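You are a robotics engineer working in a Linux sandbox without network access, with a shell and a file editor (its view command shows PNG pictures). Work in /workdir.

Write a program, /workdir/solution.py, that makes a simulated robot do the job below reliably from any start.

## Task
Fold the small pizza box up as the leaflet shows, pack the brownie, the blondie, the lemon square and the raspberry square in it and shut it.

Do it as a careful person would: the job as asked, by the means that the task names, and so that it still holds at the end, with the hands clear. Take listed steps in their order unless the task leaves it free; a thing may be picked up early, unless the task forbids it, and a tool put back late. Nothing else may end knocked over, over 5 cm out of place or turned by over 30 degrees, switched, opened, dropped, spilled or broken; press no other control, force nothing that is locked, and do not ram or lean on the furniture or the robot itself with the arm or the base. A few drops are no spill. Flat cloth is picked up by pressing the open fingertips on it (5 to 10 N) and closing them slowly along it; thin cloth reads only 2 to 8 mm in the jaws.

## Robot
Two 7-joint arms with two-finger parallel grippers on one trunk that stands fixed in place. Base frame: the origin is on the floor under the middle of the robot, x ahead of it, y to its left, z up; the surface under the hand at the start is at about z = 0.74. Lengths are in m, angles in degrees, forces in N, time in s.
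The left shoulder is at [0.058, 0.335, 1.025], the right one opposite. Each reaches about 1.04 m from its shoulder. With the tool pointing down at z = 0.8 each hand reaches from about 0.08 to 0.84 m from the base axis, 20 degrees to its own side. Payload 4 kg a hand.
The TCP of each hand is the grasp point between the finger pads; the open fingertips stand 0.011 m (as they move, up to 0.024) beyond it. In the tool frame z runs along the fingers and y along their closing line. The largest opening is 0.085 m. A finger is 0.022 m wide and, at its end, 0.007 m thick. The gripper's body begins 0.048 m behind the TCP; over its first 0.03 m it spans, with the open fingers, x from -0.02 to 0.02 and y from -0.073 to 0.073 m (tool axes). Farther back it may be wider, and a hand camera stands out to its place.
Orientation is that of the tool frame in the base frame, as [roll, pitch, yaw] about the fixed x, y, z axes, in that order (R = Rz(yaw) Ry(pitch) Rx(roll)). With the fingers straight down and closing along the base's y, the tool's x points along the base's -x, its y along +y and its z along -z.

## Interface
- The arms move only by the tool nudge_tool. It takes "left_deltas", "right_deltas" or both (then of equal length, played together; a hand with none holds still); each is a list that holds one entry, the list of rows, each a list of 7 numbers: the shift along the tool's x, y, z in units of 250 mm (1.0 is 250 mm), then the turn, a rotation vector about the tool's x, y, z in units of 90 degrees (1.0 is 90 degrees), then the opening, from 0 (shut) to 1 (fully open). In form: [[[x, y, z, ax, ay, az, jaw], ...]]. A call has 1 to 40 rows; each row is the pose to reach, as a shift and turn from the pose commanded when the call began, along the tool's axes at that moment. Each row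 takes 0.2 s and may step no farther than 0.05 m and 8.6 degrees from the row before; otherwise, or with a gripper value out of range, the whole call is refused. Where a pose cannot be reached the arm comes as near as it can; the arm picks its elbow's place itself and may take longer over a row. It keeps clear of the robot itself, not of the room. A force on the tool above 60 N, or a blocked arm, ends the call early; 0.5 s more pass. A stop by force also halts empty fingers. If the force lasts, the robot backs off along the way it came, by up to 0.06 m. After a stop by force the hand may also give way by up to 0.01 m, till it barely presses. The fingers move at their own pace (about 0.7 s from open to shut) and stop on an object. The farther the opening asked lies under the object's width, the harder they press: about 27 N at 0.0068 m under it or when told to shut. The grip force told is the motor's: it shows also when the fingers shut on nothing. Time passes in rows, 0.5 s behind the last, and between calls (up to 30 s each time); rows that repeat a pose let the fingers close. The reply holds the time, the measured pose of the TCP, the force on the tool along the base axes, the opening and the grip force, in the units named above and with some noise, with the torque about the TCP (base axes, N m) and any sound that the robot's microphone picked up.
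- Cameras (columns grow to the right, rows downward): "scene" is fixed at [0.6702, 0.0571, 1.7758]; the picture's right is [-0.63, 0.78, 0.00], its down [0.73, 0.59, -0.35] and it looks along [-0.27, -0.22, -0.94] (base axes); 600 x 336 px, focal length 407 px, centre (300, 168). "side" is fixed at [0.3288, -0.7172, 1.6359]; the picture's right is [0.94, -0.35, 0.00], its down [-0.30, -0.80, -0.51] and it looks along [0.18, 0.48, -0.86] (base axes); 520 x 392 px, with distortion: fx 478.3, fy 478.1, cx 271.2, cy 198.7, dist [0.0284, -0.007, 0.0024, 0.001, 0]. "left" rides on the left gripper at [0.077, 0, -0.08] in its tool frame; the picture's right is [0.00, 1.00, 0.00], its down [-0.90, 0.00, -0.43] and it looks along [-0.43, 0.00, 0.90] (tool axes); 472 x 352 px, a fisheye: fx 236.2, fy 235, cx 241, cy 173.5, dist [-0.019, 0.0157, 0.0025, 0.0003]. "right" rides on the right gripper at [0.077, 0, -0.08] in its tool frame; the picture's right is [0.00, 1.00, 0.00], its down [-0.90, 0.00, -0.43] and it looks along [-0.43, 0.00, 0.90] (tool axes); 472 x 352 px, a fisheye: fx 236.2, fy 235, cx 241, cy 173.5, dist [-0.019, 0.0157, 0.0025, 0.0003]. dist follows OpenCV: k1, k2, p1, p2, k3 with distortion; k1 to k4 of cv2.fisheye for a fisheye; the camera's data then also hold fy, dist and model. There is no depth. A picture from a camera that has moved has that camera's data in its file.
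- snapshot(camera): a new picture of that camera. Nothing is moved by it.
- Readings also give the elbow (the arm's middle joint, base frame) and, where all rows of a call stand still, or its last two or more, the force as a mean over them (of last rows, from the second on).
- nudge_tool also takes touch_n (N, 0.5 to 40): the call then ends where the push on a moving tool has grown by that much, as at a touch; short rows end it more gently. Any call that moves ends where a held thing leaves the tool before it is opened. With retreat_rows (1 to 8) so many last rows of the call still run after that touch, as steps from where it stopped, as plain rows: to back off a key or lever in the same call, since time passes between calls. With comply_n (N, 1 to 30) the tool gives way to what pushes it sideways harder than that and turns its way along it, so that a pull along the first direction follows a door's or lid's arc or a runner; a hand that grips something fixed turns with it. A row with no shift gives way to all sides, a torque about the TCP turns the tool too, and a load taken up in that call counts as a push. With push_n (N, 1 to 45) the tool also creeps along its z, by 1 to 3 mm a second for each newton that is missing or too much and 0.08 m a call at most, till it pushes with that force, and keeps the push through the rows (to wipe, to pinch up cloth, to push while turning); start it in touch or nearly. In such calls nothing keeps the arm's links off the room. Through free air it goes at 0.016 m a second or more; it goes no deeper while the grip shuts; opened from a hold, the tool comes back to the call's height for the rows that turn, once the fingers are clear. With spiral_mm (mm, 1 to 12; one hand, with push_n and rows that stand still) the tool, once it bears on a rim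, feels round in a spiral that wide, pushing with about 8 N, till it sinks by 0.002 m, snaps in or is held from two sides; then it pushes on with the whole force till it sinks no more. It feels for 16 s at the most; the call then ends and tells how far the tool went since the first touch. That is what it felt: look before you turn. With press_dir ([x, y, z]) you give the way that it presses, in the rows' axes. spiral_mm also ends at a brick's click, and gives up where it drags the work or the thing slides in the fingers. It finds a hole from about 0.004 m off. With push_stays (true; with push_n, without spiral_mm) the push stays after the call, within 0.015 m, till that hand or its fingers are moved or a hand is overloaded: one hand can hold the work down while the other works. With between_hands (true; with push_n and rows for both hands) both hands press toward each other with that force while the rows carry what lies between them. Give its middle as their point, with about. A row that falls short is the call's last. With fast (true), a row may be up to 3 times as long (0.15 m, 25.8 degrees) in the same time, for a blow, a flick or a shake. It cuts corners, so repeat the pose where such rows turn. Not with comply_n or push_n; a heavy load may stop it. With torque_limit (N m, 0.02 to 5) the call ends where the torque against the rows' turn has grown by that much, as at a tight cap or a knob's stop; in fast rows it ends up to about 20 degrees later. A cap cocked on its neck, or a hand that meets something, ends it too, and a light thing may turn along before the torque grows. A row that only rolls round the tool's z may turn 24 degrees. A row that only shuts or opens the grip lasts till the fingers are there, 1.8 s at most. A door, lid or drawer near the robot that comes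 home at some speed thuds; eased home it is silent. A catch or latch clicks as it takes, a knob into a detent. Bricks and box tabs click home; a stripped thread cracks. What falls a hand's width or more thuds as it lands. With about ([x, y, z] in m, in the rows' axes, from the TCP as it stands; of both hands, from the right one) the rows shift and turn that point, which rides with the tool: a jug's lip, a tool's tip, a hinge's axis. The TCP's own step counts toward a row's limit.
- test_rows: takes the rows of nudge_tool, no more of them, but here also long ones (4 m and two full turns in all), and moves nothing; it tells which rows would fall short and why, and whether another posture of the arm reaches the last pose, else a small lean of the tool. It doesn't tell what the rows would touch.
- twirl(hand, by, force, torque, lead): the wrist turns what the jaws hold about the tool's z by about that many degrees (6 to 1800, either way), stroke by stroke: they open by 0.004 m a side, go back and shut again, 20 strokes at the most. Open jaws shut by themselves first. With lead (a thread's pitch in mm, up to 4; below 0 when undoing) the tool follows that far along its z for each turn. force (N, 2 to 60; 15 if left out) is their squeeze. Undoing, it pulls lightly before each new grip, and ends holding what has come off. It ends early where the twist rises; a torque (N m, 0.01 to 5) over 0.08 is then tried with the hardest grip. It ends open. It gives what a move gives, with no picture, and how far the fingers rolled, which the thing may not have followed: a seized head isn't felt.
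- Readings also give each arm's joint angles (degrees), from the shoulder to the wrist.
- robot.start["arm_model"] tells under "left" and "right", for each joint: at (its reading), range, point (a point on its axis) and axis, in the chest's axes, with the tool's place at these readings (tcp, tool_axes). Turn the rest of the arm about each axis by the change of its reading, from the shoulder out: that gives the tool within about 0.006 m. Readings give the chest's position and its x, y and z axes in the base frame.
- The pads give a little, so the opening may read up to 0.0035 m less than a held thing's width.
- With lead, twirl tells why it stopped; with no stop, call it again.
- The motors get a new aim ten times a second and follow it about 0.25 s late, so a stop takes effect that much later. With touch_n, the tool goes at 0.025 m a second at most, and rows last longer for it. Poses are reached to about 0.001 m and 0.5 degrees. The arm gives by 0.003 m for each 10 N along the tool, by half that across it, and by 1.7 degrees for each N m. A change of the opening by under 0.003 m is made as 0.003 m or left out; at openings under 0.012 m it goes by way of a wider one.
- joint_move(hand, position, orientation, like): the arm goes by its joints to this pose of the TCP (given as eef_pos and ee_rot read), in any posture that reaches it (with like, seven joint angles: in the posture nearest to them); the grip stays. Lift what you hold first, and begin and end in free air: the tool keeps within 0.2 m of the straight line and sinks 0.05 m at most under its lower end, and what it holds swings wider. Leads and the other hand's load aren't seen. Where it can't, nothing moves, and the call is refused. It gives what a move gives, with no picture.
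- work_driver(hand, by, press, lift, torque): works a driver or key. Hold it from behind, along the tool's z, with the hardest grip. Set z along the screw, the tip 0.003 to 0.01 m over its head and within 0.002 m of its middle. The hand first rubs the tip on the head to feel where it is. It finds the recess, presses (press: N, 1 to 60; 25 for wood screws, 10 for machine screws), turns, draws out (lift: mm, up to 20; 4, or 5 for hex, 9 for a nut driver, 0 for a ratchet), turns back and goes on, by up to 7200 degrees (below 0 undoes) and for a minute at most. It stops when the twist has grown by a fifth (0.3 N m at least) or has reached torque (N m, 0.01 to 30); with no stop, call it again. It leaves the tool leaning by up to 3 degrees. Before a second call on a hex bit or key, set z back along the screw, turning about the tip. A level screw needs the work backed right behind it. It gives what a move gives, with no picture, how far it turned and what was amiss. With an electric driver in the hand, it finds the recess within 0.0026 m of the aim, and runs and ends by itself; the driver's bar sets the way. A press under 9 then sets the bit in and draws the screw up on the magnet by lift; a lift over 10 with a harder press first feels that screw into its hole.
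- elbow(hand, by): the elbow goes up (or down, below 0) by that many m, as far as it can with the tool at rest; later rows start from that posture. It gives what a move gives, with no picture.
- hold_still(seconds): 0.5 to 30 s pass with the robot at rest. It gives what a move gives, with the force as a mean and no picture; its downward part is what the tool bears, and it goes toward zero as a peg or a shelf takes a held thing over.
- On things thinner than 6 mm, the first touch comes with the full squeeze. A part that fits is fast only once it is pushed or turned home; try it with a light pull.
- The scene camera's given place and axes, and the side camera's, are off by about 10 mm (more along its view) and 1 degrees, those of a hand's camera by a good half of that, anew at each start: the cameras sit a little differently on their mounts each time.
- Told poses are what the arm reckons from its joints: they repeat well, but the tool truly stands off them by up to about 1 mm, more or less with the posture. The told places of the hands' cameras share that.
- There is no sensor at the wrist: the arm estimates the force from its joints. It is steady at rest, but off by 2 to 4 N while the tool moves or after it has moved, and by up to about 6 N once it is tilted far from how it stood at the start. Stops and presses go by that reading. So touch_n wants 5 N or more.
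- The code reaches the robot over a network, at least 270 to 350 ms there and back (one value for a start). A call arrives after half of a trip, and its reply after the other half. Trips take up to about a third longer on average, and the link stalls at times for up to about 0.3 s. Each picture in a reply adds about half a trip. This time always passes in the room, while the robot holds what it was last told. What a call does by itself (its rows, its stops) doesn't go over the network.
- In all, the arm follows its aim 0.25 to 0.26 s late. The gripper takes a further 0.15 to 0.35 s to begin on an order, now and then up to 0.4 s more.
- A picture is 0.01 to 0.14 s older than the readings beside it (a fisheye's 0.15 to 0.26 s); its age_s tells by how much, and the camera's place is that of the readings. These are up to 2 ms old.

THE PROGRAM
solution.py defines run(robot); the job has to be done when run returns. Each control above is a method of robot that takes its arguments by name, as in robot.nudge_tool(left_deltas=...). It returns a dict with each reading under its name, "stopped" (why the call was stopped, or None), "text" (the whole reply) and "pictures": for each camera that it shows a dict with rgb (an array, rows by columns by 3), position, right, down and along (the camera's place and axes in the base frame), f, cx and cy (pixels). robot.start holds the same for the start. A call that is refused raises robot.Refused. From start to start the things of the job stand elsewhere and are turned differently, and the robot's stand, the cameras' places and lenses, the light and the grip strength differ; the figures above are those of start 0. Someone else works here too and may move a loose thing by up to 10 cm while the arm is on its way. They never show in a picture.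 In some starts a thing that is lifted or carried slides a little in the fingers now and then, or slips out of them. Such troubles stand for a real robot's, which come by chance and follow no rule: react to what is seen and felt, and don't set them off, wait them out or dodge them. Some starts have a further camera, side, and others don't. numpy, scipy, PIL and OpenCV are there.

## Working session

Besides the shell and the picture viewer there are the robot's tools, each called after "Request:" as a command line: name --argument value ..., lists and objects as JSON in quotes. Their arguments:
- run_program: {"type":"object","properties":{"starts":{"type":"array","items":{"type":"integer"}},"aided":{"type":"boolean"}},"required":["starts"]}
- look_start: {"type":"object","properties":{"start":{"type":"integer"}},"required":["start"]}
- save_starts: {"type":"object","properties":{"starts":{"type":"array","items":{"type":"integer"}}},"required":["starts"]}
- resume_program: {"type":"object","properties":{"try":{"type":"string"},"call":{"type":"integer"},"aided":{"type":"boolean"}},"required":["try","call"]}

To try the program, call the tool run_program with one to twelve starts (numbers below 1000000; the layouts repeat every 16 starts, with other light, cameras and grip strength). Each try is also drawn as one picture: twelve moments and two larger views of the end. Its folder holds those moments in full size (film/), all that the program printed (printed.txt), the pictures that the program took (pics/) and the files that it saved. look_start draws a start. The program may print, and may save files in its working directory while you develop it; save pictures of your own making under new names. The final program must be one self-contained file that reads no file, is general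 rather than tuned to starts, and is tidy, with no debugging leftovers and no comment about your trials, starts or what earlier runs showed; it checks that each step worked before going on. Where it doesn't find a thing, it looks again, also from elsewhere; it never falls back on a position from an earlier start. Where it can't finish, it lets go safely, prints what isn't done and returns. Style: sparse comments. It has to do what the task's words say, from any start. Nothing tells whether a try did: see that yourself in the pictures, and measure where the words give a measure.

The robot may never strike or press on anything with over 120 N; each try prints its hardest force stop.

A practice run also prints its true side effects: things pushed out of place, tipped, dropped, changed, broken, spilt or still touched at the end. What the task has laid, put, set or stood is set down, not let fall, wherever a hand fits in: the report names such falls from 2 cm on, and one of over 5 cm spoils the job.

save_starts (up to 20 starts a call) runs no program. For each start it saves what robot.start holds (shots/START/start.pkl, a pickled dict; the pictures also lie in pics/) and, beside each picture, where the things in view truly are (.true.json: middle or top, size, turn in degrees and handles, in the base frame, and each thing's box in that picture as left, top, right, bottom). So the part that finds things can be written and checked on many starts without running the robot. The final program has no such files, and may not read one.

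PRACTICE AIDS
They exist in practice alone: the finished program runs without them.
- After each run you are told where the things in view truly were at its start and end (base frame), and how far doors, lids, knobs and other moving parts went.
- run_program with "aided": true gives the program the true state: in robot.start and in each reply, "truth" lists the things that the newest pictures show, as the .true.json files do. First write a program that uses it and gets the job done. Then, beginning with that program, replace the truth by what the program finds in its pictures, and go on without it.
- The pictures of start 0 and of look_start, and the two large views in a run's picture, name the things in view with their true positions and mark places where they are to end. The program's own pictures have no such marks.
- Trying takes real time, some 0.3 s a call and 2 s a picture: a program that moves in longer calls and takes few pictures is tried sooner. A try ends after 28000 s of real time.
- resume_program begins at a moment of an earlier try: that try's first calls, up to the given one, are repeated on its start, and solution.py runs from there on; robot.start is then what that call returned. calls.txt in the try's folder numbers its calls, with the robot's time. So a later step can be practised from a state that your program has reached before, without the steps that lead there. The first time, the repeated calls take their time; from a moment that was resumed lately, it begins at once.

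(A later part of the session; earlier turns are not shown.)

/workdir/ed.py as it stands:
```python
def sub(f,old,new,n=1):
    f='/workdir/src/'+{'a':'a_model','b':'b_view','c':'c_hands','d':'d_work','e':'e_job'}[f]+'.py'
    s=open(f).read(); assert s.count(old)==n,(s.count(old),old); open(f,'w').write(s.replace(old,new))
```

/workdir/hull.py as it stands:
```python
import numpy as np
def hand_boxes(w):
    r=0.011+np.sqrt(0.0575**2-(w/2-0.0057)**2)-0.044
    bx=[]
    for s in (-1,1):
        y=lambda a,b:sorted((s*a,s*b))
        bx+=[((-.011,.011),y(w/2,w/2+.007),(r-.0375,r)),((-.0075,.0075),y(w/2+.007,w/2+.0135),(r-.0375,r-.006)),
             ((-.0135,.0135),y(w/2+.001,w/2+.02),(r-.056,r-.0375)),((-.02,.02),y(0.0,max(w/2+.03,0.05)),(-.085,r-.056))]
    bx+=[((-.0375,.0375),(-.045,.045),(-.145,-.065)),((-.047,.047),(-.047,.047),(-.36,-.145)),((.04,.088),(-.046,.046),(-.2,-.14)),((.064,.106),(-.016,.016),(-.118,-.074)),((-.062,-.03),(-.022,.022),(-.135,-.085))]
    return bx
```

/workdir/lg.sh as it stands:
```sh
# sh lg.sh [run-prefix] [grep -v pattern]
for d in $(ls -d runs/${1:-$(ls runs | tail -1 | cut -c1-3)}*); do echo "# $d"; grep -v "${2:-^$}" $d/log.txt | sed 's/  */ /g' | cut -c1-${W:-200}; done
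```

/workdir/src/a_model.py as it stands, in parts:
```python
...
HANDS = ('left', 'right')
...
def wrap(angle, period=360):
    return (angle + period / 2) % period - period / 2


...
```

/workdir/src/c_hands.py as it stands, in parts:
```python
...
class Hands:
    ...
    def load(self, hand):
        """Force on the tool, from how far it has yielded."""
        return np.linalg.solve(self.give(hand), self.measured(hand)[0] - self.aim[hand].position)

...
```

```bash
cd /workdir; cat src/a_model* src/b_view*; cat dev/dry.py; cat dev/harness.py; cat mk.py
```

```text
"""Fold a small pizza box from its flat blank, pack four cakes in it and shut it."""
import re
from collections import namedtuple
from contextlib import suppress
from functools import partial
from itertools import product

import cv2
import numpy as np
from scipy.ndimage import map_coordinates
from scipy.spatial.transform import Rotation

X, Y, Z = np.eye(3)
HANDS = ('left', 'right')
TABLE = 0.74

# Box frame: origin under the middle of the base, y toward the front wall, z up.
CARD = 0.003
SIDE, EAR, WALL, RISE, RIM = 0.0864, 0.088, 0.0915, 0.051, 0.0069
WING, FLAP = 0.0825, 0.3155
SIDE_LENGTH, INNER_LENGTH, WING_LENGTH, FLAP_LENGTH = 0.051, 0.048, 0.0424, 0.0433
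CAKE, CAKE_HEIGHT, BOARD = 0.052, 0.024, 0.01
SIDES = {1: 'far side', -1: 'near side'}
WINGS = {1: 'far wing', -1: 'near wing'}
EARS = {(1, 1): 'far front ear', (1, -1): 'far back ear', (-1, 1): 'near front ear', (-1, -1): 'near back ear'}


class Setback(Exception):
    """A step did not work out and has to be tried again."""


def cosd(a):
    return np.cos(np.radians(a))


def sind(a):
    return np.sin(np.radians(a))


def rot(axis, degrees):
    return Rotation.from_rotvec(np.asarray(axis, float) * np.radians(degrees)).as_matrix()


def wrap(angle, period=360):
    return (angle + period / 2) % period - period / 2


class Panel:
    """A piece of the blank, with points along its outline; it rises about its crease."""

    def __init__(self, parent, crease, out, corners):
        self.parent = parent
        self.crease = np.r_[crease, CARD / 2]
        self.axis = np.cross(np.r_[out, 0.0], Z)
        corners = np.c_[corners, np.full(len(corners), CARD / 2)]
        points, tangents, plain = [], [], []
        for a, b in zip(corners, np.roll(corners, -1, axis=0)):
            length = np.linalg.norm(b - a)
            count = max(1, round(length / 0.006))
            for k in range(count):
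                points.append(a + (b - a) * k / count)
                tangents.append((b - a) / length)
                plain.append(k > 0)
        self.points, self.tangents, self.plain = np.array(points), np.array(tangents), np.array(plain)


def make_panels():
    def band(y0, y1, half0, half1=None):
        half1 = half1 or half0
        return [(-half0, y0), (half0, y0), (half1, y1), (-half1, y1)]

    top, inner = WALL + RISE, WALL + RISE + RIM
    end = inner + INNER_LENGTH
    tabbed = [(0.083, inner), (0.0812, end), (0.066, end), (0.065, end + 0.0028), (0.031, end + 0.0028), (0.03, end)]
    panels = {
        'base': Panel(None, (0, 0), (0, 1), band(-WALL, WALL, SIDE)),
        'front wall': Panel('base', (0, WALL), (0, 1), band(WALL, top, SIDE)),
        'wall top': Panel('front wall', (0, top), (0, 1), band(top, inner, 0.083)),
        'inner wall': Panel('wall top', (0, inner), (0, 1), tabbed + [(-x, y) for x, y in tabbed[::-1]]),
        'back wall': Panel('base', (0, -WALL), (0, -1), band(-WALL, -top, SIDE)),
        'lid': Panel('back wall', (0, -top), (0, -1), band(-top, -FLAP, WING)),
        'flap': Panel('lid', (0, -FLAP), (0, -1), band(-FLAP, -FLAP - FLAP_LENGTH, 0.078, 0.0653))}
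    for s in (1, -1):
        edge = SIDE + SIDE_LENGTH
        panels[SIDES[s]] = Panel('base', (s * SIDE, 0), (s, 0),
                                 [(s * SIDE, -EAR), (s * edge, -EAR), (s * edge, EAR), (s * SIDE, EAR)])
        wing = [(WING, -0.1475), (0.1, -0.158), (0.1156, -0.1767), (0.1249, -0.199), (0.1249, -0.2928), (WING, -0.3095)]
        panels[WINGS[s]] = Panel('lid', (s * WING, 0), (s, 0), np.array(wing) * (s, 1))
        for t in (1, -1):
            ear = [(0.0885, EAR), (0.1355, EAR), (0.1355, 0.1303), (0.1242, 0.1473), (0.0885, 0.1473)]
            panels[EARS[s, t]] = Panel(SIDES[s], (0, t * EAR), (0, t), np.array(ear) * (s, t))
    return panels


PANELS = make_panels()


def arrange(state):
    """Turn and shift of every panel in the base frame, for the box's place and crease angles."""
    frames = {None: (rot(Z, state['yaw']), np.array([state['x'], state['y'], TABLE]))}
    for name, panel in PANELS.items():
        turn, shift = frames[panel.parent]
        if state.get(name):
            bend = rot(panel.axis, state[name])
            turn, shift = turn @ bend, shift + turn @ (panel.crease - bend @ panel.crease)
        frames[name] = turn, shift
    return frames


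def outlines(state):
    """Outline points on both faces of all panels, and the outlines' directions."""
    frames = arrange(state)
    faces, tangents = [], []
    for name, panel in PANELS.items():
        turn, shift = frames[name]
        middle = panel.points @ turn.T + shift
        faces.append([middle - turn[:, 2] * CARD / 2, middle + turn[:, 2] * CARD / 2])
        tangents.append(panel.tangents @ turn.T)
    return np.concatenate(faces, axis=1), np.concatenate(tangents)


OWNER = np.concatenate([[name] * len(panel.points) for name, panel in PANELS.items()])
PLAIN = np.concatenate([panel.plain for panel in PANELS.values()])
CUTS = np.cumsum([len(panel.points) for panel in PANELS.values()])[:-1]


BLOOM = 0.33  # pixels by which bright card spreads over the darker table


class View:
    """One picture with its camera. `mount` corrects the told camera: shift in m, turn in degrees."""

    def __init__(self, picture, name, mount):
        self.picture, self.name, self.mount = picture, name, mount
        self.rgb = np.asarray(picture['rgb'], np.float32)
        self.axes = np.array([picture[k] for k in ('right', 'down', 'along')], float)
        smooth = cv2.GaussianBlur(self.rgb, (0, 0), 0.7) + 6
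        warmth, lit = np.log(smooth[..., 0] / smooth[..., 2]), smooth.max(axis=2) > 50
        cold, warm = np.clip(np.percentile(warmth[lit], [6, 94]), (-0.7, 0.35), (-0.25, 0.8))
        self.level = (warmth - cold) / (warm - cold)
        self.level[~lit] = np.minimum(self.level[~lit], 0.72)
        self.table = self.level < 0.27
        self.card = self.level > 0.73

    def camera(self, mount=None):
        mount = self.mount if mount is None else mount
        axes = Rotation.from_rotvec(np.radians(mount[3:])).as_matrix() @ self.axes
        return np.array(self.picture['position']) + mount[:3] @ self.axes, axes

    def project(self, points, mount=None):
        lens = self.picture
        position, axes = self.camera(mount)
        x, y, z = np.moveaxis((points - position) @ axes.T, -1, 0)
        r = np.maximum(np.hypot(x, y), 1e-9)
        if lens.get('model') == 'fisheye':
            angle = np.arctan2(r, z)
            inside = np.minimum(angle, 1.3)
            scale = angle * np.polyval([*lens['dist'][::-1], 1], inside ** 2) / r
        else:
            scale = 1 / np.maximum(z, 1e-3)
        return np.stack([lens['cx'] - 0.5 + lens['f'] * x * scale,
                         lens['cy'] - 0.5 + lens.get('fy', lens['f']) * y * scale], axis=-1)

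    def sample(self, image, pixels, outside=np.nan):
        return map_coordinates(image.astype(np.float32), [pixels[..., 1], pixels[..., 0]], order=1, cval=outside)

    def hide(self, points):
        """Leaves out the part of the picture that these points span."""
        cv2.fillConvexPoly(self.level, cv2.convexHull(np.round(self.project(points)).astype(np.int32)), np.nan)

    def silhouette(self, pixels):
        mask = np.zeros(self.level.shape, np.uint8)
        for panel in np.split(np.round(pixels * 16).astype(np.int32), CUTS, axis=1):
            for ring in (*panel, np.concatenate([panel[0], panel[1][::-1]])):
                cv2.fillPoly(mask, [ring], 1, shift=4)
        return mask

    def match(self, state, span):
        """Pairs the outline's points that should show against the table with edges in the picture.

        Also counts the points that the picture contradicts, with table inside them or card outside.
        """
        faces, tangents = outlines(state)
        pixels = self.project(faces)
        mask = self.silhouette(pixels)
        along = self.project(faces[0] + tangents * 1e-3) - pixels[0]
        normal = along[:, ::-1] * (1, -1) / (np.linalg.norm(along, axis=1)[:, None] + 1e-9)
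        index, normal = np.tile(np.arange(len(normal)), 2), np.concatenate([normal, -normal])
        face = (((pixels[1] - pixels[0])[index] * normal).sum(axis=1) > 0).astype(int)
        spot = pixels[face, index]
        free = PLAIN[index]
        for step in (2, 5):
            free = free & (self.sample(mask, spot + normal * step, 1) < 0.1)
        index, face, spot, normal = index[free], face[free], spot[free], normal[free]

        steps = np.arange(-span - 3, span + 3.1, 0.5)
        profile = self.sample(self.level, spot[:, None] + normal[:, None] * steps[:, None])
        before, after = profile[:, 6:-7], profile[:, 7:-6]
        crossing = (before >= 0.5) & (after < 0.5) & (profile[:, :-13] > 0.68) & (profile[:, 13:] < 0.3)
        distance = np.where(crossing, np.abs(steps[6:-7]), np.inf)
        best = distance.argmin(axis=1)
        rows = np.nonzero(crossing.any(axis=1))[0]
        high, low = before[rows, best[rows]], after[rows, best[rows]]
        offset = steps[6:-7][best[rows]] + 0.5 * (high - 0.5) / (high - low) - BLOOM
        wrong = (profile[:, :7] < 0.27).all(axis=1) | (profile[:, -7:] > 0.73).all(axis=1)
        return face[rows], index[rows], normal[rows], spot[rows] + normal[rows] * offset[:, None], wrong.sum()

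    def agreement(self, state):
        """Card pixels under the model less table pixels under it."""
        mask = self.silhouette(self.project(outlines(state)[0])) > 0
        return int(self.card[mask].sum()) - int(self.table[mask].sum())


def fit(views, state, free, spans=(12, 8, 5, 3, 3), mounts=()):
    """Moves the model onto the edges. `free` maps the state's keys that may change to their uncertainty.

    Returns the new state and the share of edges that lie on the model.
    """
    keys = list(free)
    spread = np.array([free[k] for k in keys] + [0.006, 0.006, 0.006, 0.7, 0.7, 0.7] * len(mounts))
    shared = {v.name: v.mount for v in views}
    origin = np.concatenate([[state.get(k, 0.0) for k in keys]] + [shared[name] for name in mounts])

    def unpack(change):
        values = origin + change * spread
        return {**state, **dict(zip(keys, values))}, dict(zip(mounts, values[len(keys):].reshape(-1, 6)))

    def errors(change):
        trial, moved = unpack(change)
        faces = outlines(trial)[0]
        return np.concatenate([((v.project(faces[face, index], moved.get(v.name)) - target) * normal).sum(axis=1)
                               for v, (face, index, normal, target, _) in zip(views, matches)])

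    change = np.zeros(len(origin))
    for span in spans:
        matches = [v.match(unpack(change)[0], span) for v in views]
        error = errors(change)
        slope = np.stack([(errors(change + step) - error) / 1e-3 for step in np.eye(len(change)) * 1e-3], axis=1)
        step = np.zeros_like(change)
        for _ in range(6):
            rest = error + slope @ step
            weight = 0.25 / (1 + (rest / (span / 4)) ** 2)
            normal_matrix = slope.T @ (slope * weight[:, None]) + np.eye(len(change))
            step = np.linalg.solve(normal_matrix, -slope.T @ (weight * error) - change)
        change += step
        for name, mount in unpack(change)[1].items():
            shared[name][:] = mount
    share = (np.abs(rest) < 3).sum() / max(len(rest) + sum(match[4] for match in matches), 25)
    return unpack(change)[0], share


CELL = 0.005
GRID = np.stack(np.meshgrid(np.arange(0.05, 1.0, CELL), np.arange(-1.0, 0.7, CELL), indexing='ij'), axis=-1)


def cells(points):
    """Column and row of table points in a map."""
    return ((points[..., :2] - GRID[0, 0]) / CELL)[..., ::-1]


def seen_as(views, kind):
    """Map of how many views show table, or card, at each place."""
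    points = np.dstack([GRID, np.full(GRID.shape[:2], TABLE)])
    return sum(view.sample(getattr(view, kind), view.project(points), 0) for view in views)


def footprint(state):
    mask = np.zeros(GRID.shape[:2], np.uint8)
    for panel in np.split(np.round(cells(outlines(state)[0][0]) * 16).astype(np.int32), CUTS):
        cv2.fillPoly(mask, [panel], 1, shift=4)
    return mask


def search(views, state, yaws):
    """The place anywhere on the table where the model, as it is folded, best covers card."""
    card, table = seen_as(views, 'card'), seen_as(views, 'table')
    evidence = ((card - table) / np.maximum(card + table, 1)).astype(np.float32)
    size, middle = 80, GRID[95, 170]
    evidence = np.pad(evidence, size)
    found = []
    for yaw in yaws:
        inside = footprint({**state, 'x': middle[0], 'y': middle[1], 'yaw': yaw})
        around = cv2.dilate(inside, np.ones((9, 9), np.uint8)) - inside
        template = (inside - 2.0 * around)[95 - size:96 + size, 170 - size:171 + size].astype(np.float32)
        _, score, _, (column, row) = cv2.minMaxLoc(cv2.matchTemplate(evidence, template, cv2.TM_CCORR))
        found.append((score, yaw, *GRID[row, column]))
    _, yaw, x, y = max(found)
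    return {**state, 'x': x, 'y': y, 'yaw': yaw}


Cake = namedtuple('Cake', 'score place yaw colour')


def find_cakes(view, middle, reach, top):
    """Cake-sized squares at height `top` with four straight edges and a plain, warm face; the best first."""
    half = round(CAKE * 500)
    steps = np.arange(-round(reach * 1000), round(reach * 1000) + 1) / 1000
    across, along = np.meshgrid(steps, steps)
    shade = np.log(cv2.GaussianBlur(view.rgb, (0, 0), 0.6) + 10)
    found = []
    for yaw in range(-45, 45, 3):
        points = np.dstack([along, across, np.full_like(along, top)]) @ rot(Z, yaw).T + (*middle, 0)
        pixels = view.project(points).astype(np.float32)
        image = cv2.GaussianBlur(cv2.remap(shade, pixels, None, cv2.INTER_LINEAR), (0, 0), 1.0)
        shown = cv2.remap(np.ones(shade.shape[:2], np.float32), pixels, None, cv2.INTER_LINEAR) > 0.99
        slopes, sides = np.gradient(image, axis=(0, 1)), []
        for axis, order in enumerate((1, -1)):
            normal, oblique = (np.linalg.norm(cv2.blur(slopes[k], (7, 1)[::order]), axis=2) for k in (axis, 1 - axis))
            edge = cv2.blur(normal / (normal + 0.025 + 3 * oblique), (44, 1)[::order])
            sides += [np.roll(edge, shift, axis) for shift in (-half, half)]
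        colours = cv2.blur(image, (40, 40))
        mottle = np.sqrt(np.abs(cv2.blur(image ** 2, (40, 40)) - colours ** 2).mean(axis=2))
        score = 0.7 * np.mean(sides, axis=0) + 0.3 * np.min(sides, axis=0) - 1.5 * mottle
        score *= cv2.erode(shown.astype(np.uint8), np.ones((2 * half + 7,) * 2, np.uint8), borderValue=0)
        score *= (colours[..., 0] - colours[..., 2] > 0.2) & (colours[..., 0] > 3.6)
        for i, j in np.argwhere((score > 0.36) & (score == cv2.dilate(score, np.ones((21, 21), np.uint8)))):
            found.append(Cake(float(score[i, j]), points[i, j], yaw, colours[i, j]))
    cakes = []
    for cake in sorted(found, key=lambda cake: -cake.score):
        if all(np.linalg.norm(cake.place - other.place) > CAKE * 0.9 for other in cakes):
            cakes.append(cake)
    return [cake for cake in cakes if cake.score - min(0.15, 6 * blending(view, shade, cake)) > 0.36]


def blending(view, shade, cake):
    """Share of a square's surroundings that has its colour, as around a patch of light between shadows."""
    x, y = np.mgrid[-0.06:0.061:0.002, -0.06:0.061:0.002]
    around = np.dstack([x, y, 0 * x])[np.maximum(abs(x), abs(y)) > 0.031] @ rot(Z, cake.yaw).T + cake.place
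    difference = np.array([view.sample(shade[..., k], view.project(around)) for k in range(3)]) - cake.colour[:, None]
    return (np.linalg.norm(difference - 0.85 * difference.mean(axis=0), axis=0) < 0.045).mean()


import sys,pickle,itertools,inspect
sys.path.insert(0,'/workdir')
exec(''.join(open(f'/workdir/src/{f}').read() for f in sorted(__import__('os').listdir('/workdir/src'))))
from hull import hand_boxes
np.set_printoptions(suppress=True, precision=3, linewidth=200)
start=pickle.load(open('/workdir/shots/0/start.pkl','rb'))
def cloud(w):
    P=[]
    for b in hand_boxes(w):
        g=[np.linspace(lo,hi,max(2,int((hi-lo)/.012)+1)) for lo,hi in b]; P.append(np.array(list(itertools.product(*g))))
    return np.vstack(P)
def gap(a,b):
    P=cloud(a.opening)@a.turn.T+a.position; Q=(P-b.position)@b.turn
    return min(np.linalg.norm(np.maximum(np.maximum(np.array(bx)[:,0]-Q,Q-np.array(bx)[:,1]),0),axis=1).min() for bx in hand_boxes(b.opening))
class Fake:
    class Refused(Exception): pass
    def __init__(s):
        s.start=start; s.p={h:Pose(np.array(start[h+'_eef_pos']),Rotation.from_euler('xyz',start[h+'_ee_rot'],degrees=True).as_matrix(),.085) for h in HANDS}
        s.arms={h:Arm(start,h) for h in HANDS}; s.t=0; s.worst={}; s.n=0
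    def reply(s):
        s.n+=1
        r={'text':'heard: click','stopped':None,'time':s.t,'pictures':{}}
        for h in HANDS:
            r[h+'_eef_pos']=s.p[h].position; r[h+'_ee_rot']=Rotation.from_matrix(s.p[h].turn).as_euler('xyz',degrees=True); r[h+'_joint angles']=[0,30,-25,90,0,60,0]; r[h+'_gripper_force']=2; r[h+'_grip_width']=s.p[h].opening
        return r
    def note(s,kind,val,info):
        st=[f.function for f in inspect.stack() if f.function not in ('note','nudge_tool','call','move','go','work','check','<module>','run','<lambda>')]
        ln=[f.lineno for f in inspect.stack() if f.function==st[0]][0]
        k=(CUR[0],kind,'<'.join(st[:2]),ln)
        if k not in s.worst or val<s.worst[k][0]: s.worst[k]=(val,info)
    def check(s,hs):
        if np.linalg.norm(s.p['left'].position-s.p['right'].position)<.4:
            g=gap(s.p['left'],s.p['right'])
            if g<.015: s.note('gap',round(g,3),'')
        for h in hs:
            p=s.p[h]; w=p.position-p.turn[:,2]*.31; sh=np.array([.058,.335*(1 if h=='left' else -1),1.025]); d=np.linalg.norm(w-sh)
            if d>.72: s.note('far '+h,round(.735-d,3),p.position)
            if d<.27: s.note('close '+h,round(d-.243,3),p.position)
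            hd=np.degrees(np.arctan2(p.turn[1,0],p.turn[0,0])); az=np.degrees(np.arctan2(*(w-sh)[1::-1])); q=wrap(hd-az)
            if abs(q)>165: s.note('j7 '+h,round(175-abs(q)),(round(hd),round(az)))
            if p.position[2]<TABLE+.06:
                low=(cloud(p.opening)@p.turn.T+p.position)[:,2]; 
                body=low[cloud(p.opening)[:,2]<-.02].min()-low.min()
                if body<.01: s.note('body '+h,round(body,3),'')
    def nudge_tool(s,left_deltas=None,right_deltas=None,**o):
        base=dict(s.p); D={h:d[0] for h,d in zip(HANDS,(left_deltas,right_deltas)) if d}
        n={len(d) for d in D.values()}; assert len(n)==1 and 1<=max(n)<=40,n
        for i in range(max(n)):
            for h,d in D.items():
                r=np.array(d[i]); b=base[h]; q=Pose(b.position+b.turn@r[:3]*.25,b.turn@rot(r[3:6],90),r[6]*.085)
                if np.linalg.norm(q.position-s.p[h].position)>.05 or Rotation.from_matrix(q.turn.T@s.p[h].turn).magnitude()>np.radians(8.6): s.note('ROW',0,h)
                s.p[h]=q
            s.check(D); s.t+=.2
        s.t+=1.2
        return s.reply()
    def joint_move(s,hand,position,orientation,like):
        s.p[hand]=Pose(np.array(position),Rotation.from_euler('xyz',orientation,degrees=True).as_matrix(),s.p[hand].opening); s.t+=4; return s.reply()
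    def hold_still(s,seconds): s.t+=seconds; return s.reply()
CUR=['']
gx,gy=map(float,sys.argv[1:3]); sx,sy,syaw=map(float,sys.argv[3:6])
Bench.view=lambda s,h:None
Bench.refit=lambda s,*a,**k:None
Bench.measure=lambda s,n,*a,**k:s.state[n]
def _survey(s):
    s.hands.ready(); s.state=dict(x=sx,y=sy,yaw=syaw); s.goal=np.array([gx,gy,0]); s.table=np.ones(GRID.shape[:2],np.uint8); s.clearance=s.table*1.0
Bench.survey=_survey
Hands.load=lambda s,h: np.array([20.,20,30])*np.sign(J.point((0,0,0))*0+ (s.aim[h].position-J.point((0,-.226 if 'wing' in CUR[0] else 0,0))))*[1,1,0]+[0,0,30]
NP=[0]
def _lib(s):
    s.hands.travel(left=s.pose((0, 0.05, 0.14), -90, opening=0.06)); NP[0]+=1
    return SPOTS[NP[0]//2:],[]
Job.look_in_box=_lib
Job.cakes_near=lambda s,m,r:[Cake(1,np.array([x,y,TABLE+.034]),10,0) for x in (.4,.49) for y in (.12,.21)]
class _V:
    def hide(s,p): pass
Bench.view=lambda s,h:_V()
fit=lambda v,s,*a,**k:(s,1)
Job.press_edge=lambda s,hand,edge,push: s.work(hand,[edge],[-push])
R=Fake(); J=Job(R)
for name,step in J.steps():
    CUR[0]=name; t=R.t
    step(0)
J.withdraw(); print('\ntotal',R.t,R.n)
for k,v in R.worst.items():
    if k[1] not in('gap',) or len(sys.argv)>6: print(*k[:3],*v)
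import pickle, sys, base64, zlib, time as _time, traceback
np.set_printoptions(suppress=True, precision=4, linewidth=200)
_TN={'left side':'far side','right side':'near side','left lid wing':'far wing','right lid wing':'near wing','lid flap':'flap','left front ear':'far front ear','left back ear':'far back ear','right front ear':'near front ear','right back ear':'near back ear'}
_L=[]; _P=[]; _CK={}; _T={}; _N=[0]; _J=[None]; _C={}
def _ab(n): return ''.join(w[0] for w in n.split()) if ' ' in n else n
def _upd(truth):
    ch=[]
    for d in truth or []:
        n=d['name']; new={}
        if n=='small pizza box': new=dict(x=d['centre'][0],y=d['centre'][1],yaw=wrap(d['yaw']+180),tilt=d.get('tilt',0))
        elif n.startswith('small pizza box') and 'now' in d: new={_TN.get(n[16:],n[16:]):d['now']}
        elif n in ('brownie','blondie','lemon square','raspberry square'):
            if n not in _C or np.linalg.norm(np.subtract(_C[n][:3],d['centre']))>.004:
                if n in _C: ch.append(f"{n[:4]}={d['centre']}/{d['yaw']}")
                _C[n]=[*d['centre'],d['yaw']]
        for k,v in new.items():
            tol=.0015 if k in 'xy' else .9 if k in('yaw','tilt') else .45 if k in('wall top','inner wall','front wall') and _T.get('wall top',0)>60 and _T.get('wall top',0)<85 else 1.9
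            if abs(_T.get('_'+k,0)-v)>tol: ch.append(f"{_ab(k)}={v:.3f}" if k in 'xy' else f"{_ab(k)}={v:.1f}" if tol==.45 else f"{_ab(k)}={v:.0f}"); _T['_'+k]=v
            _T[k]=v
    return ' '.join(ch)
class _Proxy:
    def __init__(s,r): s.r=r; s.start=r.start; s.Refused=r.Refused
    def __getattr__(s,name):
        def f(**kw):
            if _N[0]>900: raise KeyboardInterrupt
            st=[]; fr=sys._getframe(1)
            while fr:
                if fr.f_code.co_name not in ('call','move','go','work','wait','view','<lambda>','<listcomp>','run','_run','succeeds','f','g','<module>') and fr.f_code.co_filename==f.__code__.co_filename and not fr.f_code.co_name.startswith('_'): st.append(f'{fr.f_code.co_name}')
                fr=fr.f_back
            try: r=getattr(s.r,name)(**kw)
            except s.r.Refused as e:
                _N[0]+=1; _L.append(f'REFUSED {st} {e}'); raise
            _N[0]+=1
            ch=_upd(r.get('truth'))
            if name=='snapshot':
                p=dict(r['pictures'][kw['camera']]); p.update(cam=kw['camera'],tag=f'{len(_P)} {st[0]}<{st[min(1,len(st)-1)]}',truth=dict(_T),cakes=dict(_C),state=dict(_J[0].state),mount=_J[0].mounts.get(kw['camera'],np.zeros(6)).copy()); _P.append(p)
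                if ch: _L.append(f'[{_N[0]}] snap {len(_P)-1} {ch}')
                return r
            F=' '.join(f"{h[0].upper()}{np.round(r[h+'_wrist_force']).astype(int).tolist()}".replace(' ','') for h in HANDS if np.linalg.norm(r[h+'_wrist_force'])>5.5)
            G=' '.join(f"g{h[0]}={r[h+'_grip_width']:.4f}/{r[h+'_gripper_force']}" for h in HANDS if r[h+'_gripper_force']>0.2 and _J[0].hands.aim[h].opening+r[h+'_grip_width']>0.003)
            extra=[l[:160] for l in r['text'].split('\n') if not l.startswith(('time','left_','right_','chest','left joints','right joints','truth')) and 'as much as was asked' not in l and l.strip() and ('heard' in l or 'short' in l or 'reach' in l or 'stopped' in l)]
            if ch or extra or G or st[0] not in ('travel','ready') : _L.append(f"[{_N[0]}] {r['time']:.0f}s {'<'.join(st[:2])} {F} {G} {ch}"+''.join('\n     !! '+l for l in extra))
            return r
        return f
_refit=Bench.refit
def _r2(self,views,spans=(14,9,5,3,3)):
    try: _refit(self,views,spans)
    except Setback: _L.append('   refit FAILED'); raise
    finally:
        s=self.state
        if 'x' in _T:
            e=[(s['x']-_T['x'])*1000,(s['y']-_T['y'])*1000,wrap(s['yaw']-_T['yaw'])]
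            _L.append(f"   fit p{len(_P)-1} err {e[0]:.1f} {e[1]:.1f} {e[2]:.1f} sh{_S[0]:.2f} "+' '.join(f"{_ab(k)}={s[k]:.0f}/{_T.get(k,0):.0f}" for k in PANELS if s.get(k) and abs(s[k]-_T.get(k,0))>5))
Bench.refit=_r2
_S=[0]; _fit=fit
def fit(*a,**k):
    r=_fit(*a,**k); _S[0]=r[1]; return r
_measure=Bench.measure
def _m2(self,name,*a,**k):
    r=_measure(self,name,*a,**k); _L.append(f'   MEASURE {name} {r:.0f} true {_T.get(name,0):.0f}'); return r
Bench.measure=_m2
_init=Job.__init__
def _i2(self,robot):
    _J[0]=self; _init(self,robot)
    if RESUME:
        d=pickle.loads(zlib.decompress(base64.b64decode(RESUME)))
        _N[0]=d.pop('N'); _T.update(d.pop('T')); _C.update(d.pop('C')); h=d.pop('hands')
        self.hands.aim={k:Pose(*v) for k,v in h[0].items()}
        self.hands.told={k:(self.hands.aim[k] if v is None else Pose(*v)) for k,v in h[1].items()}
        for k in HANDS: self.hands.arms[k].__dict__.update(h[2][k])
        d['contact']=d['contact'] and Pose(*d['contact']); self.__dict__.update(d)
Job.__init__=_i2
_steps=Job.steps
def _s2(self):
    def wrapped(i,name,step):
        def g(attempt):
            if not attempt:
                d={k:v for k,v in self.__dict__.items() if k!='hands'}; H=self.hands
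                d.update(N=_N[0],T=_T,C=_C,contact=self.contact and tuple(self.contact),hands=({k:tuple(v) for k,v in H.aim.items()},{k:None if v is H.aim[k] else tuple(v) for k,v in H.told.items()},{k:v.__dict__ for k,v in H.arms.items()}))
                _CK[i]=(_N[0],base64.b64encode(zlib.compress(pickle.dumps(d))).decode())
            _L.append(f'=== {i} {name} (attempt {attempt}) call {_N[0]} t={self.hands.reply["time"]:.0f}')
            if attempt>=TRIES: raise KeyboardInterrupt
            try: step(attempt)
            except Setback as e:
                _L.append(f'   SETBACK {e}')
                if attempt+1>=TRIES and TRIES<3: raise KeyboardInterrupt
                raise
        return g
    return [(n,wrapped(i,n,s)) for i,(n,s) in enumerate(_steps(self))][FIRST:LAST+1]
Job.steps=_s2
_run=run
def run(robot):
    try:
        _run(_Proxy(robot))
    except KeyboardInterrupt: pass
    except Exception: _L.append(traceback.format_exc())
    finally:
        _L.append('END '+' '.join(f'{_ab(k)}={v:.0f}' for k,v in _T.items() if k[0]!='_' and k not in 'xy')+f' t={_J[0].hands.reply["time"]:.0f} cpu={_time.process_time():.0f}')
        open('log.txt','w').write('\n'.join(_L)+'\n'); pickle.dump(_P,open('pics.pkl','wb')); pickle.dump(_CK,open('ck.pkl','wb'))
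# python3 mk.py [last] [tries] [try first]  -> dev solution.py
import sys,pickle,glob,subprocess
a=sys.argv[1:]+[None]*4
last=int(a[0] or 99); tries=int(a[1] or 3); first=0; res=''
if a[2]:
    d=sorted(glob.glob(f'runs/{a[2]}*'))[-1]; first=int(a[3]); n,res=pickle.load(open(d+'/ck.pkl','rb'))[first]; print('resume',d[5:],'call',n)
src=''.join(open(f).read() for f in sorted(glob.glob('src/*.py')))
open('full.py','w').write(src)
open('solution.py','w').write(src+f'\n\nFIRST,LAST,TRIES={first},{last},{tries}\nRESUME={res!r}\n'+open('dev/harness.py').read())
subprocess.run([sys.executable,'-c','import solution'])
```

```bash
cd /workdir; python3 - <<'E'
import json,glob
for s in range(16):
    f=sorted(glob.glob(f'shots/{s}/pics/*scene.true.json') or glob.glob(f'shots/{s}/*scene*.true.json'))
    if not f: print(s,'none', glob.glob(f'shots/{s}/*')[:5]); continue
    t=json.load(open(f[0]))
    t=t if isinstance(t,list) else t.get('things',t)
    for o in t:
        if 'box' in o.get('name',''):
            print(s,{k:v for k,v in o.items() if k in('name','middle','top','turn','turn_deg')}); break
E
ls; ls tries 2>/dev/null | tail -5
```

```text
0 {'name': 'small pizza box'}
1 {'name': 'small pizza box'}
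2 {'name': 'small pizza box'}
3 {'name': 'small pizza box'}
4 {'name': 'small pizza box'}
5 {'name': 'small pizza box'}
6 {'name': 'small pizza box'}
7 {'name': 'small pizza box'}
8 {'name': 'small pizza box'}
9 {'name': 'small pizza box'}
10 {'name': 'small pizza box'}
11 {'name': 'small pizza box'}
12 {'name': 'small pizza box'}
13 {'name': 'small pizza box'}
14 {'name': 'small pizza box'}
15 {'name': 'small pizza box'}
build.sh
cam.py
dev
ed.py
full.py
hull.py
last.sh
lg.sh
mk.py
mk.sh
pics
runs
sheet.py
shots
show.py
sm.sh
solution.py
src
start0
t.py
t2.py
tab.py
```

```bash
cd /workdir; python3 - <<'E'
import json,glob
for s in range(16):
    f=sorted(glob.glob(f'shots/{s}/pics/*scene.true.json') or glob.glob(f'shots/{s}/*scene*.true.json'))
    t=json.load(open(f[0]))
    t=t if isinstance(t,list) else t.get('things',t)
    for o in t:
        if o.get('name','')=='small pizza box':
            print(s,o['centre'],round((o['yaw']+180+180)%360-180)); break
E
sh lg.sh 052 | head -80
```

```text
0 [0.404, -0.208, 0.741] 18
1 [0.498, -0.172, 0.741] 23
2 [0.411, -0.265, 0.741] -14
3 [0.418, -0.218, 0.741] 13
4 [0.513, -0.196, 0.741] -22
5 [0.379, -0.205, 0.741] -19
6 [0.524, -0.15, 0.741] -9
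7 [0.441, -0.032, 0.741] -1
8 [0.535, -0.174, 0.741] -39
9 [0.439, -0.09, 0.741] -19
10 [0.549, -0.142, 0.741] 13
11 [0.456, -0.215, 0.741] 1
12 [0.375, -0.078, 0.741] -1
13 [0.499, -0.22, 0.741] 33
14 [0.483, -0.115, 0.741] -45
15 [0.385, -0.078, 0.741] 31
# runs/052_start14
=== 0 find the box (attempt 0) call 0 t=0
[1] 3s travel<ready x=0.483 y=-0.115 yaw=-45
=== 1 slide it into place (attempt 0) call 18 t=52
[19] 57s travel<park gl=0.0000/21.4 gr=0.0000/16.1 
 fit p9 err 1.3 1.5 -0.2 sh1.00 
[23] 71s slide x=0.439 y=-0.167 yaw=-13
 fit p11 err 1.2 1.7 0.2 sh1.00 
[26] 74s travel<park 
 !! left hand out of reach, approached as far as the arm can: row 2 (row 2: joint 7 at its end (1 is at the shoulder); short by 0.005 m and 4.0 degrees)
[27] 75s travel<park 
 !! left hand out of reach, approached as far as the arm can: row 1 (row 1: joint 7 at its end (1 is at the shoulder); short by 0.01 m and 8.0 degrees)
[28] 76s travel<park 
 !! left hand out of reach, approached as far as the arm can: row 1 (row 1: joint 7 at its end (1 is at the shoulder); short by 0.01 m and 8.0 degrees)
[29] 77s travel<park 
 !! left hand out of reach, approached as far as the arm can: row 1 (row 1: joint 7 at its end (1 is at the shoulder); short by 0.01 m and 8.0 degrees)
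[30] 78s travel<park 
 !! left hand out of reach, approached as far as the arm can: row 1 (row 1: joint 7 at its end (1 is at the shoulder); short by 0.01 m and 8.0 degrees)
[31] 79s travel<park 
 !! left hand out of reach, approached as far as the arm can: row 1 (row 1: joint 7 at its end (1 is at the shoulder); short by 0.01 m and 8.0 degrees)
[32] 80s travel<park 
 !! left hand out of reach, approached as far as the arm can: row 1 (row 1: joint 7 at its end (1 is at the shoulder); short by 0.01 m and 8.0 degrees)
[33] 81s travel<park 
 !! left hand out of reach, approached as far as the arm can: row 1 (row 1: joint 7 at its end (1 is at the shoulder); short by 0.01 m and 8.0 degrees)
[34] 82s travel<park 
 !! left hand out of reach, approached as far as the arm can: row 1 (row 1: joint 7 at its end (1 is at the shoulder); short by 0.01 m and 8.0 degrees)
[35] 83s travel<park 
 !! left hand out of reach, approached as far as the arm can: row 1 (row 1: joint 7 at its end (1 is at the shoulder); short by 0.01 m and 8.0 degrees)
[36] 84s travel<park 
 !! left hand out of reach, approached as far as the arm can: row 1 (row 1: joint 7 at its end (1 is at the shoulder); short by 0.01 m and 8.0 degrees)
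[37] 85s travel<park 
 !! left hand out of reach, approached as far as the arm can: row 1 (row 1: joint 7 at its end (1 is at the shoulder); short by 0.01 m and 8.0 degrees)
[38] 86s travel<park 
 !! left hand out of reach, approached as far as the arm can: row 1 (row 1: joint 7 at its end (1 is at the shoulder); short by 0.01 m and 8.0 degrees)
[39] 88s travel<park 
 !! left hand out of reach, approached as far as the arm can: row 1 (row 1: joint 7 at its end (1 is at the shoulder); short by 0.01 m and 8.0 degrees)
[40] 89s travel<park 
 !! left hand out of reach, approached as far as the arm can: row 1 (row 1: joint 7 at its end (1 is at the shoulder); short by 0.01 m and 8.0 degrees)
 SETBACK the arm does not get on
[41] 90s withdraw<regroup 
[42] 92s travel<withdraw 
 !! left hand out of reach, approached as far as the arm can: row 3 (row 3: joint 6, 7 at its end (1 is at the shoulder); short by 0.018 m and 1.0 degrees)
[43] 93s travel<park 
 !! left hand out of reach, approached as far as the arm can: row 2 (row 2: joint 6, 7 at its end (1 is at the shoulder); short by 0.007 m and 7.0 degrees)
[44] 94s travel<park 
 !! left hand out of reach, approached as far as the arm can: row 1 (row 1: joint 6, 7 at its end (1 is at the shoulder); short by 0.009 m and 8.0 degrees)
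[45] 95s travel<park 
 !! left hand out of reach, approached as far as the arm can: row 1 (row 1: joint 6, 7 at its end (1 is at the shoulder); short by 0.008 m and 8.0 degrees)
[46] 96s travel<park 
 !! left hand out of reach, approached as far as the arm can: row 1 (row 1: joint 6, 7 at its end (1 is at the shoulder); short by 0.008 m and 7.0 degrees)
[47] 98s travel<park 
 !! left hand out of reach, approached as far as the arm can: row 1 (row 1: joint 6, 7 at its end (1 is at the shoulder); short by 0.008 m and 7.0 degrees)
[48] 99s travel<park 
 !! left hand out of reach, approached as far as the arm can: row 1 (row 1: joint 6, 7 at its end (1 is at the shoulder); short by 0.008 m and 7.0 degrees)
[49] 100s travel<park 
 !! left hand out of reach, approached as far as the arm can: row 1 (row 1: joint 6, 7 at its end (1 is at the shoulder); short by 0.008 m and 7.0 degrees)
[50] 101s travel<park 
 !! left hand out of reach, approached as far as the arm can: row 1 (row 1: joint 6, 7 at its end (1 is at the shoulder); short by 0.008 m and 7.0 degrees)
[51] 102s travel<park 
 !! left hand out of reach, approached as far as the arm can: row 1 (row 1: joint 6, 7 at its end (1 is at the shoulder); short by 0.008 m and 7.0 degrees)
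[52] 103s travel<park 
 !! left hand out of reach, approached as far as the arm can: row 1 (row 1: joint 6, 7 at its end (1 is at the shoulder); short by 0.008 m and 7.0 degrees)
[53] 104s travel<park 
 !! left hand out of reach, approached as far as the arm can: row 1 (row 1: joint 6, 7 at its end (1 is at the shoulder); short by 0.008 m and 7.0 degrees)
[54] 105s travel<park 
 !! left hand out of reach, approached as far as the arm can: row 1 (row 1: joint 6, 7 at its end (1 is at the shoulder); short by 0.008 m and 7.0 degrees)
[55] 106s travel<park 
 !! left hand out of reach, approached as far as the arm can: row 1 (row 1: joint 6, 7 at its end (1 is at the shoulder); short by 0.008 m and 7.0 degrees)
[56] 107s travel<park 
 !! left hand out of reach, approached as far as the arm can: row 1 (row 1: joint 6, 7 at its end (1 is at the shoulder); short by 0.008 m and 7.0 degrees)
[57] 108s travel<park 
 !! left hand out of reach, approached as far as the arm can: row 1 (row 1: joint 6, 7 at its end (1 is at the shoulder); short by 0.008 m and 7.0 degrees)
[58] 110s withdraw<regroup 
[59] 111s travel<withdraw 
 !! left hand out of reach, approached as far as the arm can: row 3 (row 3: joint 6, 7 at its end (1 is at the shoulder); short by 0.036 m and 0.0 degrees)
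[60] 113s travel<park 
 !! left hand out of reach, approached as far as the arm can: row 2 (row 2: joint 6, 7 at its end (1 is at the shoulder); short by 0.008 m and 8.0 degrees)
[61] 114s travel<park 
 !! left hand out of reach, approached as far as the arm can: row 1 (row 1: joint 6, 7 at its end (1 is at the shoulder); short by 0.008 m and 8.0 degrees)
[62] 115s travel<park 
```

```bash
cd /workdir; python3 - <<'E'
from ed import sub
sub('d',"""            square = 90 * round(self.state['yaw'] / 90)
            grips = dict(zip(HANDS, zip(spots, (70 - square, -70 - square))))
""","""            midway = self.state['yaw'] - np.clip(wrap(self.state['yaw']), -50, 50) / 2
            grips = dict(zip(HANDS, zip(spots, (65 - midway, -65 - midway))))
""")
E
(python3 dev/dry.py .45 -.17 .483 -.115 -45 > /tmp/d1.txt 2>&1 &  python3 dev/dry.py .45 -.17 .385 -.078 45 > /tmp/d2.txt 2>&1 & wait); cat /tmp/d1.txt /tmp/d2.txt; grep -h -A12 "=== 1 " runs/051*/log.txt | grep "slide x" | tail -20; nproc
```

```text
total 751.800000000018 220
find the box j7 left travel<ready 4 (-180, -9)
find the box j7 right travel<ready 4 (-180, 9)

total 751.800000000018 220
find the box j7 left travel<ready 4 (-180, -9)
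find the box j7 right travel<ready 4 (-180, 9)
2
```

```bash
cd /workdir; cat sm.sh lg.sh; ls runs | tail -14; for d in runs/051*; do echo $d; grep " slide " $d/log.txt | grep "x=" | tail -2; done; python3 mk.py 17 4
```

```text
for d in $(ls -d runs/$1*); do echo "# $d $(grep -c 'gl=0.00[0-9]*/[3-5][0-9]' $d/log.txt)"; grep -E "^===|SETBACK|END|FAILED|REFUSED|!!|Error" $d/log.txt | grep -v "heard: click\|left the tool" | awk '/^===/{h=$0;next}{if(h&&$1!="END"){print h;h=""};print}' | sed 's/, approached as far as the arm can//; s/(1 is at the shoulder)//; s/  */ /g' | cut -c1-150 | uniq; done
# sh lg.sh [run-prefix] [grep -v pattern]
for d in $(ls -d runs/${1:-$(ls runs | tail -1 | cut -c1-3)}*); do echo "# $d"; grep -v "${2:-^$}" $d/log.txt | sed 's/  */ /g' | cut -c1-${W:-200}; done
047_start8
048_start8
049_start8
050_start8
051_start10
051_start12
051_start14
051_start18
051_start3
051_start4
051_start6
051_start7
051_start9
052_start14
runs/051_start10
[37] 110s slide   x=0.504 y=-0.111 yaw=0
[44] 125s slide   x=0.512 y=-0.126 yaw=1 blon=[0.703, 0.147, 0.762]/9.0
runs/051_start12
[23] 70s slide   x=0.444 y=-0.180 yaw=0
runs/051_start14
runs/051_start18
[23] 77s slide   x=0.386 y=-0.223 yaw=-5
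[30] 92s slide   x=0.378 y=-0.220 yaw=-2
runs/051_start3
[23] 77s slide   x=0.447 y=-0.155 yaw=1
runs/051_start4
[23] 78s slide   x=0.467 y=-0.189 yaw=-9
[30] 94s slide   x=0.455 y=-0.191 yaw=-2
runs/051_start6
[23] 76s slide   x=0.445 y=-0.169 yaw=-3
runs/051_start7
[23] 72s slide   x=0.458 y=-0.166 yaw=0
runs/051_start9
[23] 71s slide   x=0.452 y=-0.173 yaw=-3
grep: runs/051_start14/log.txt: No such file or directory
```

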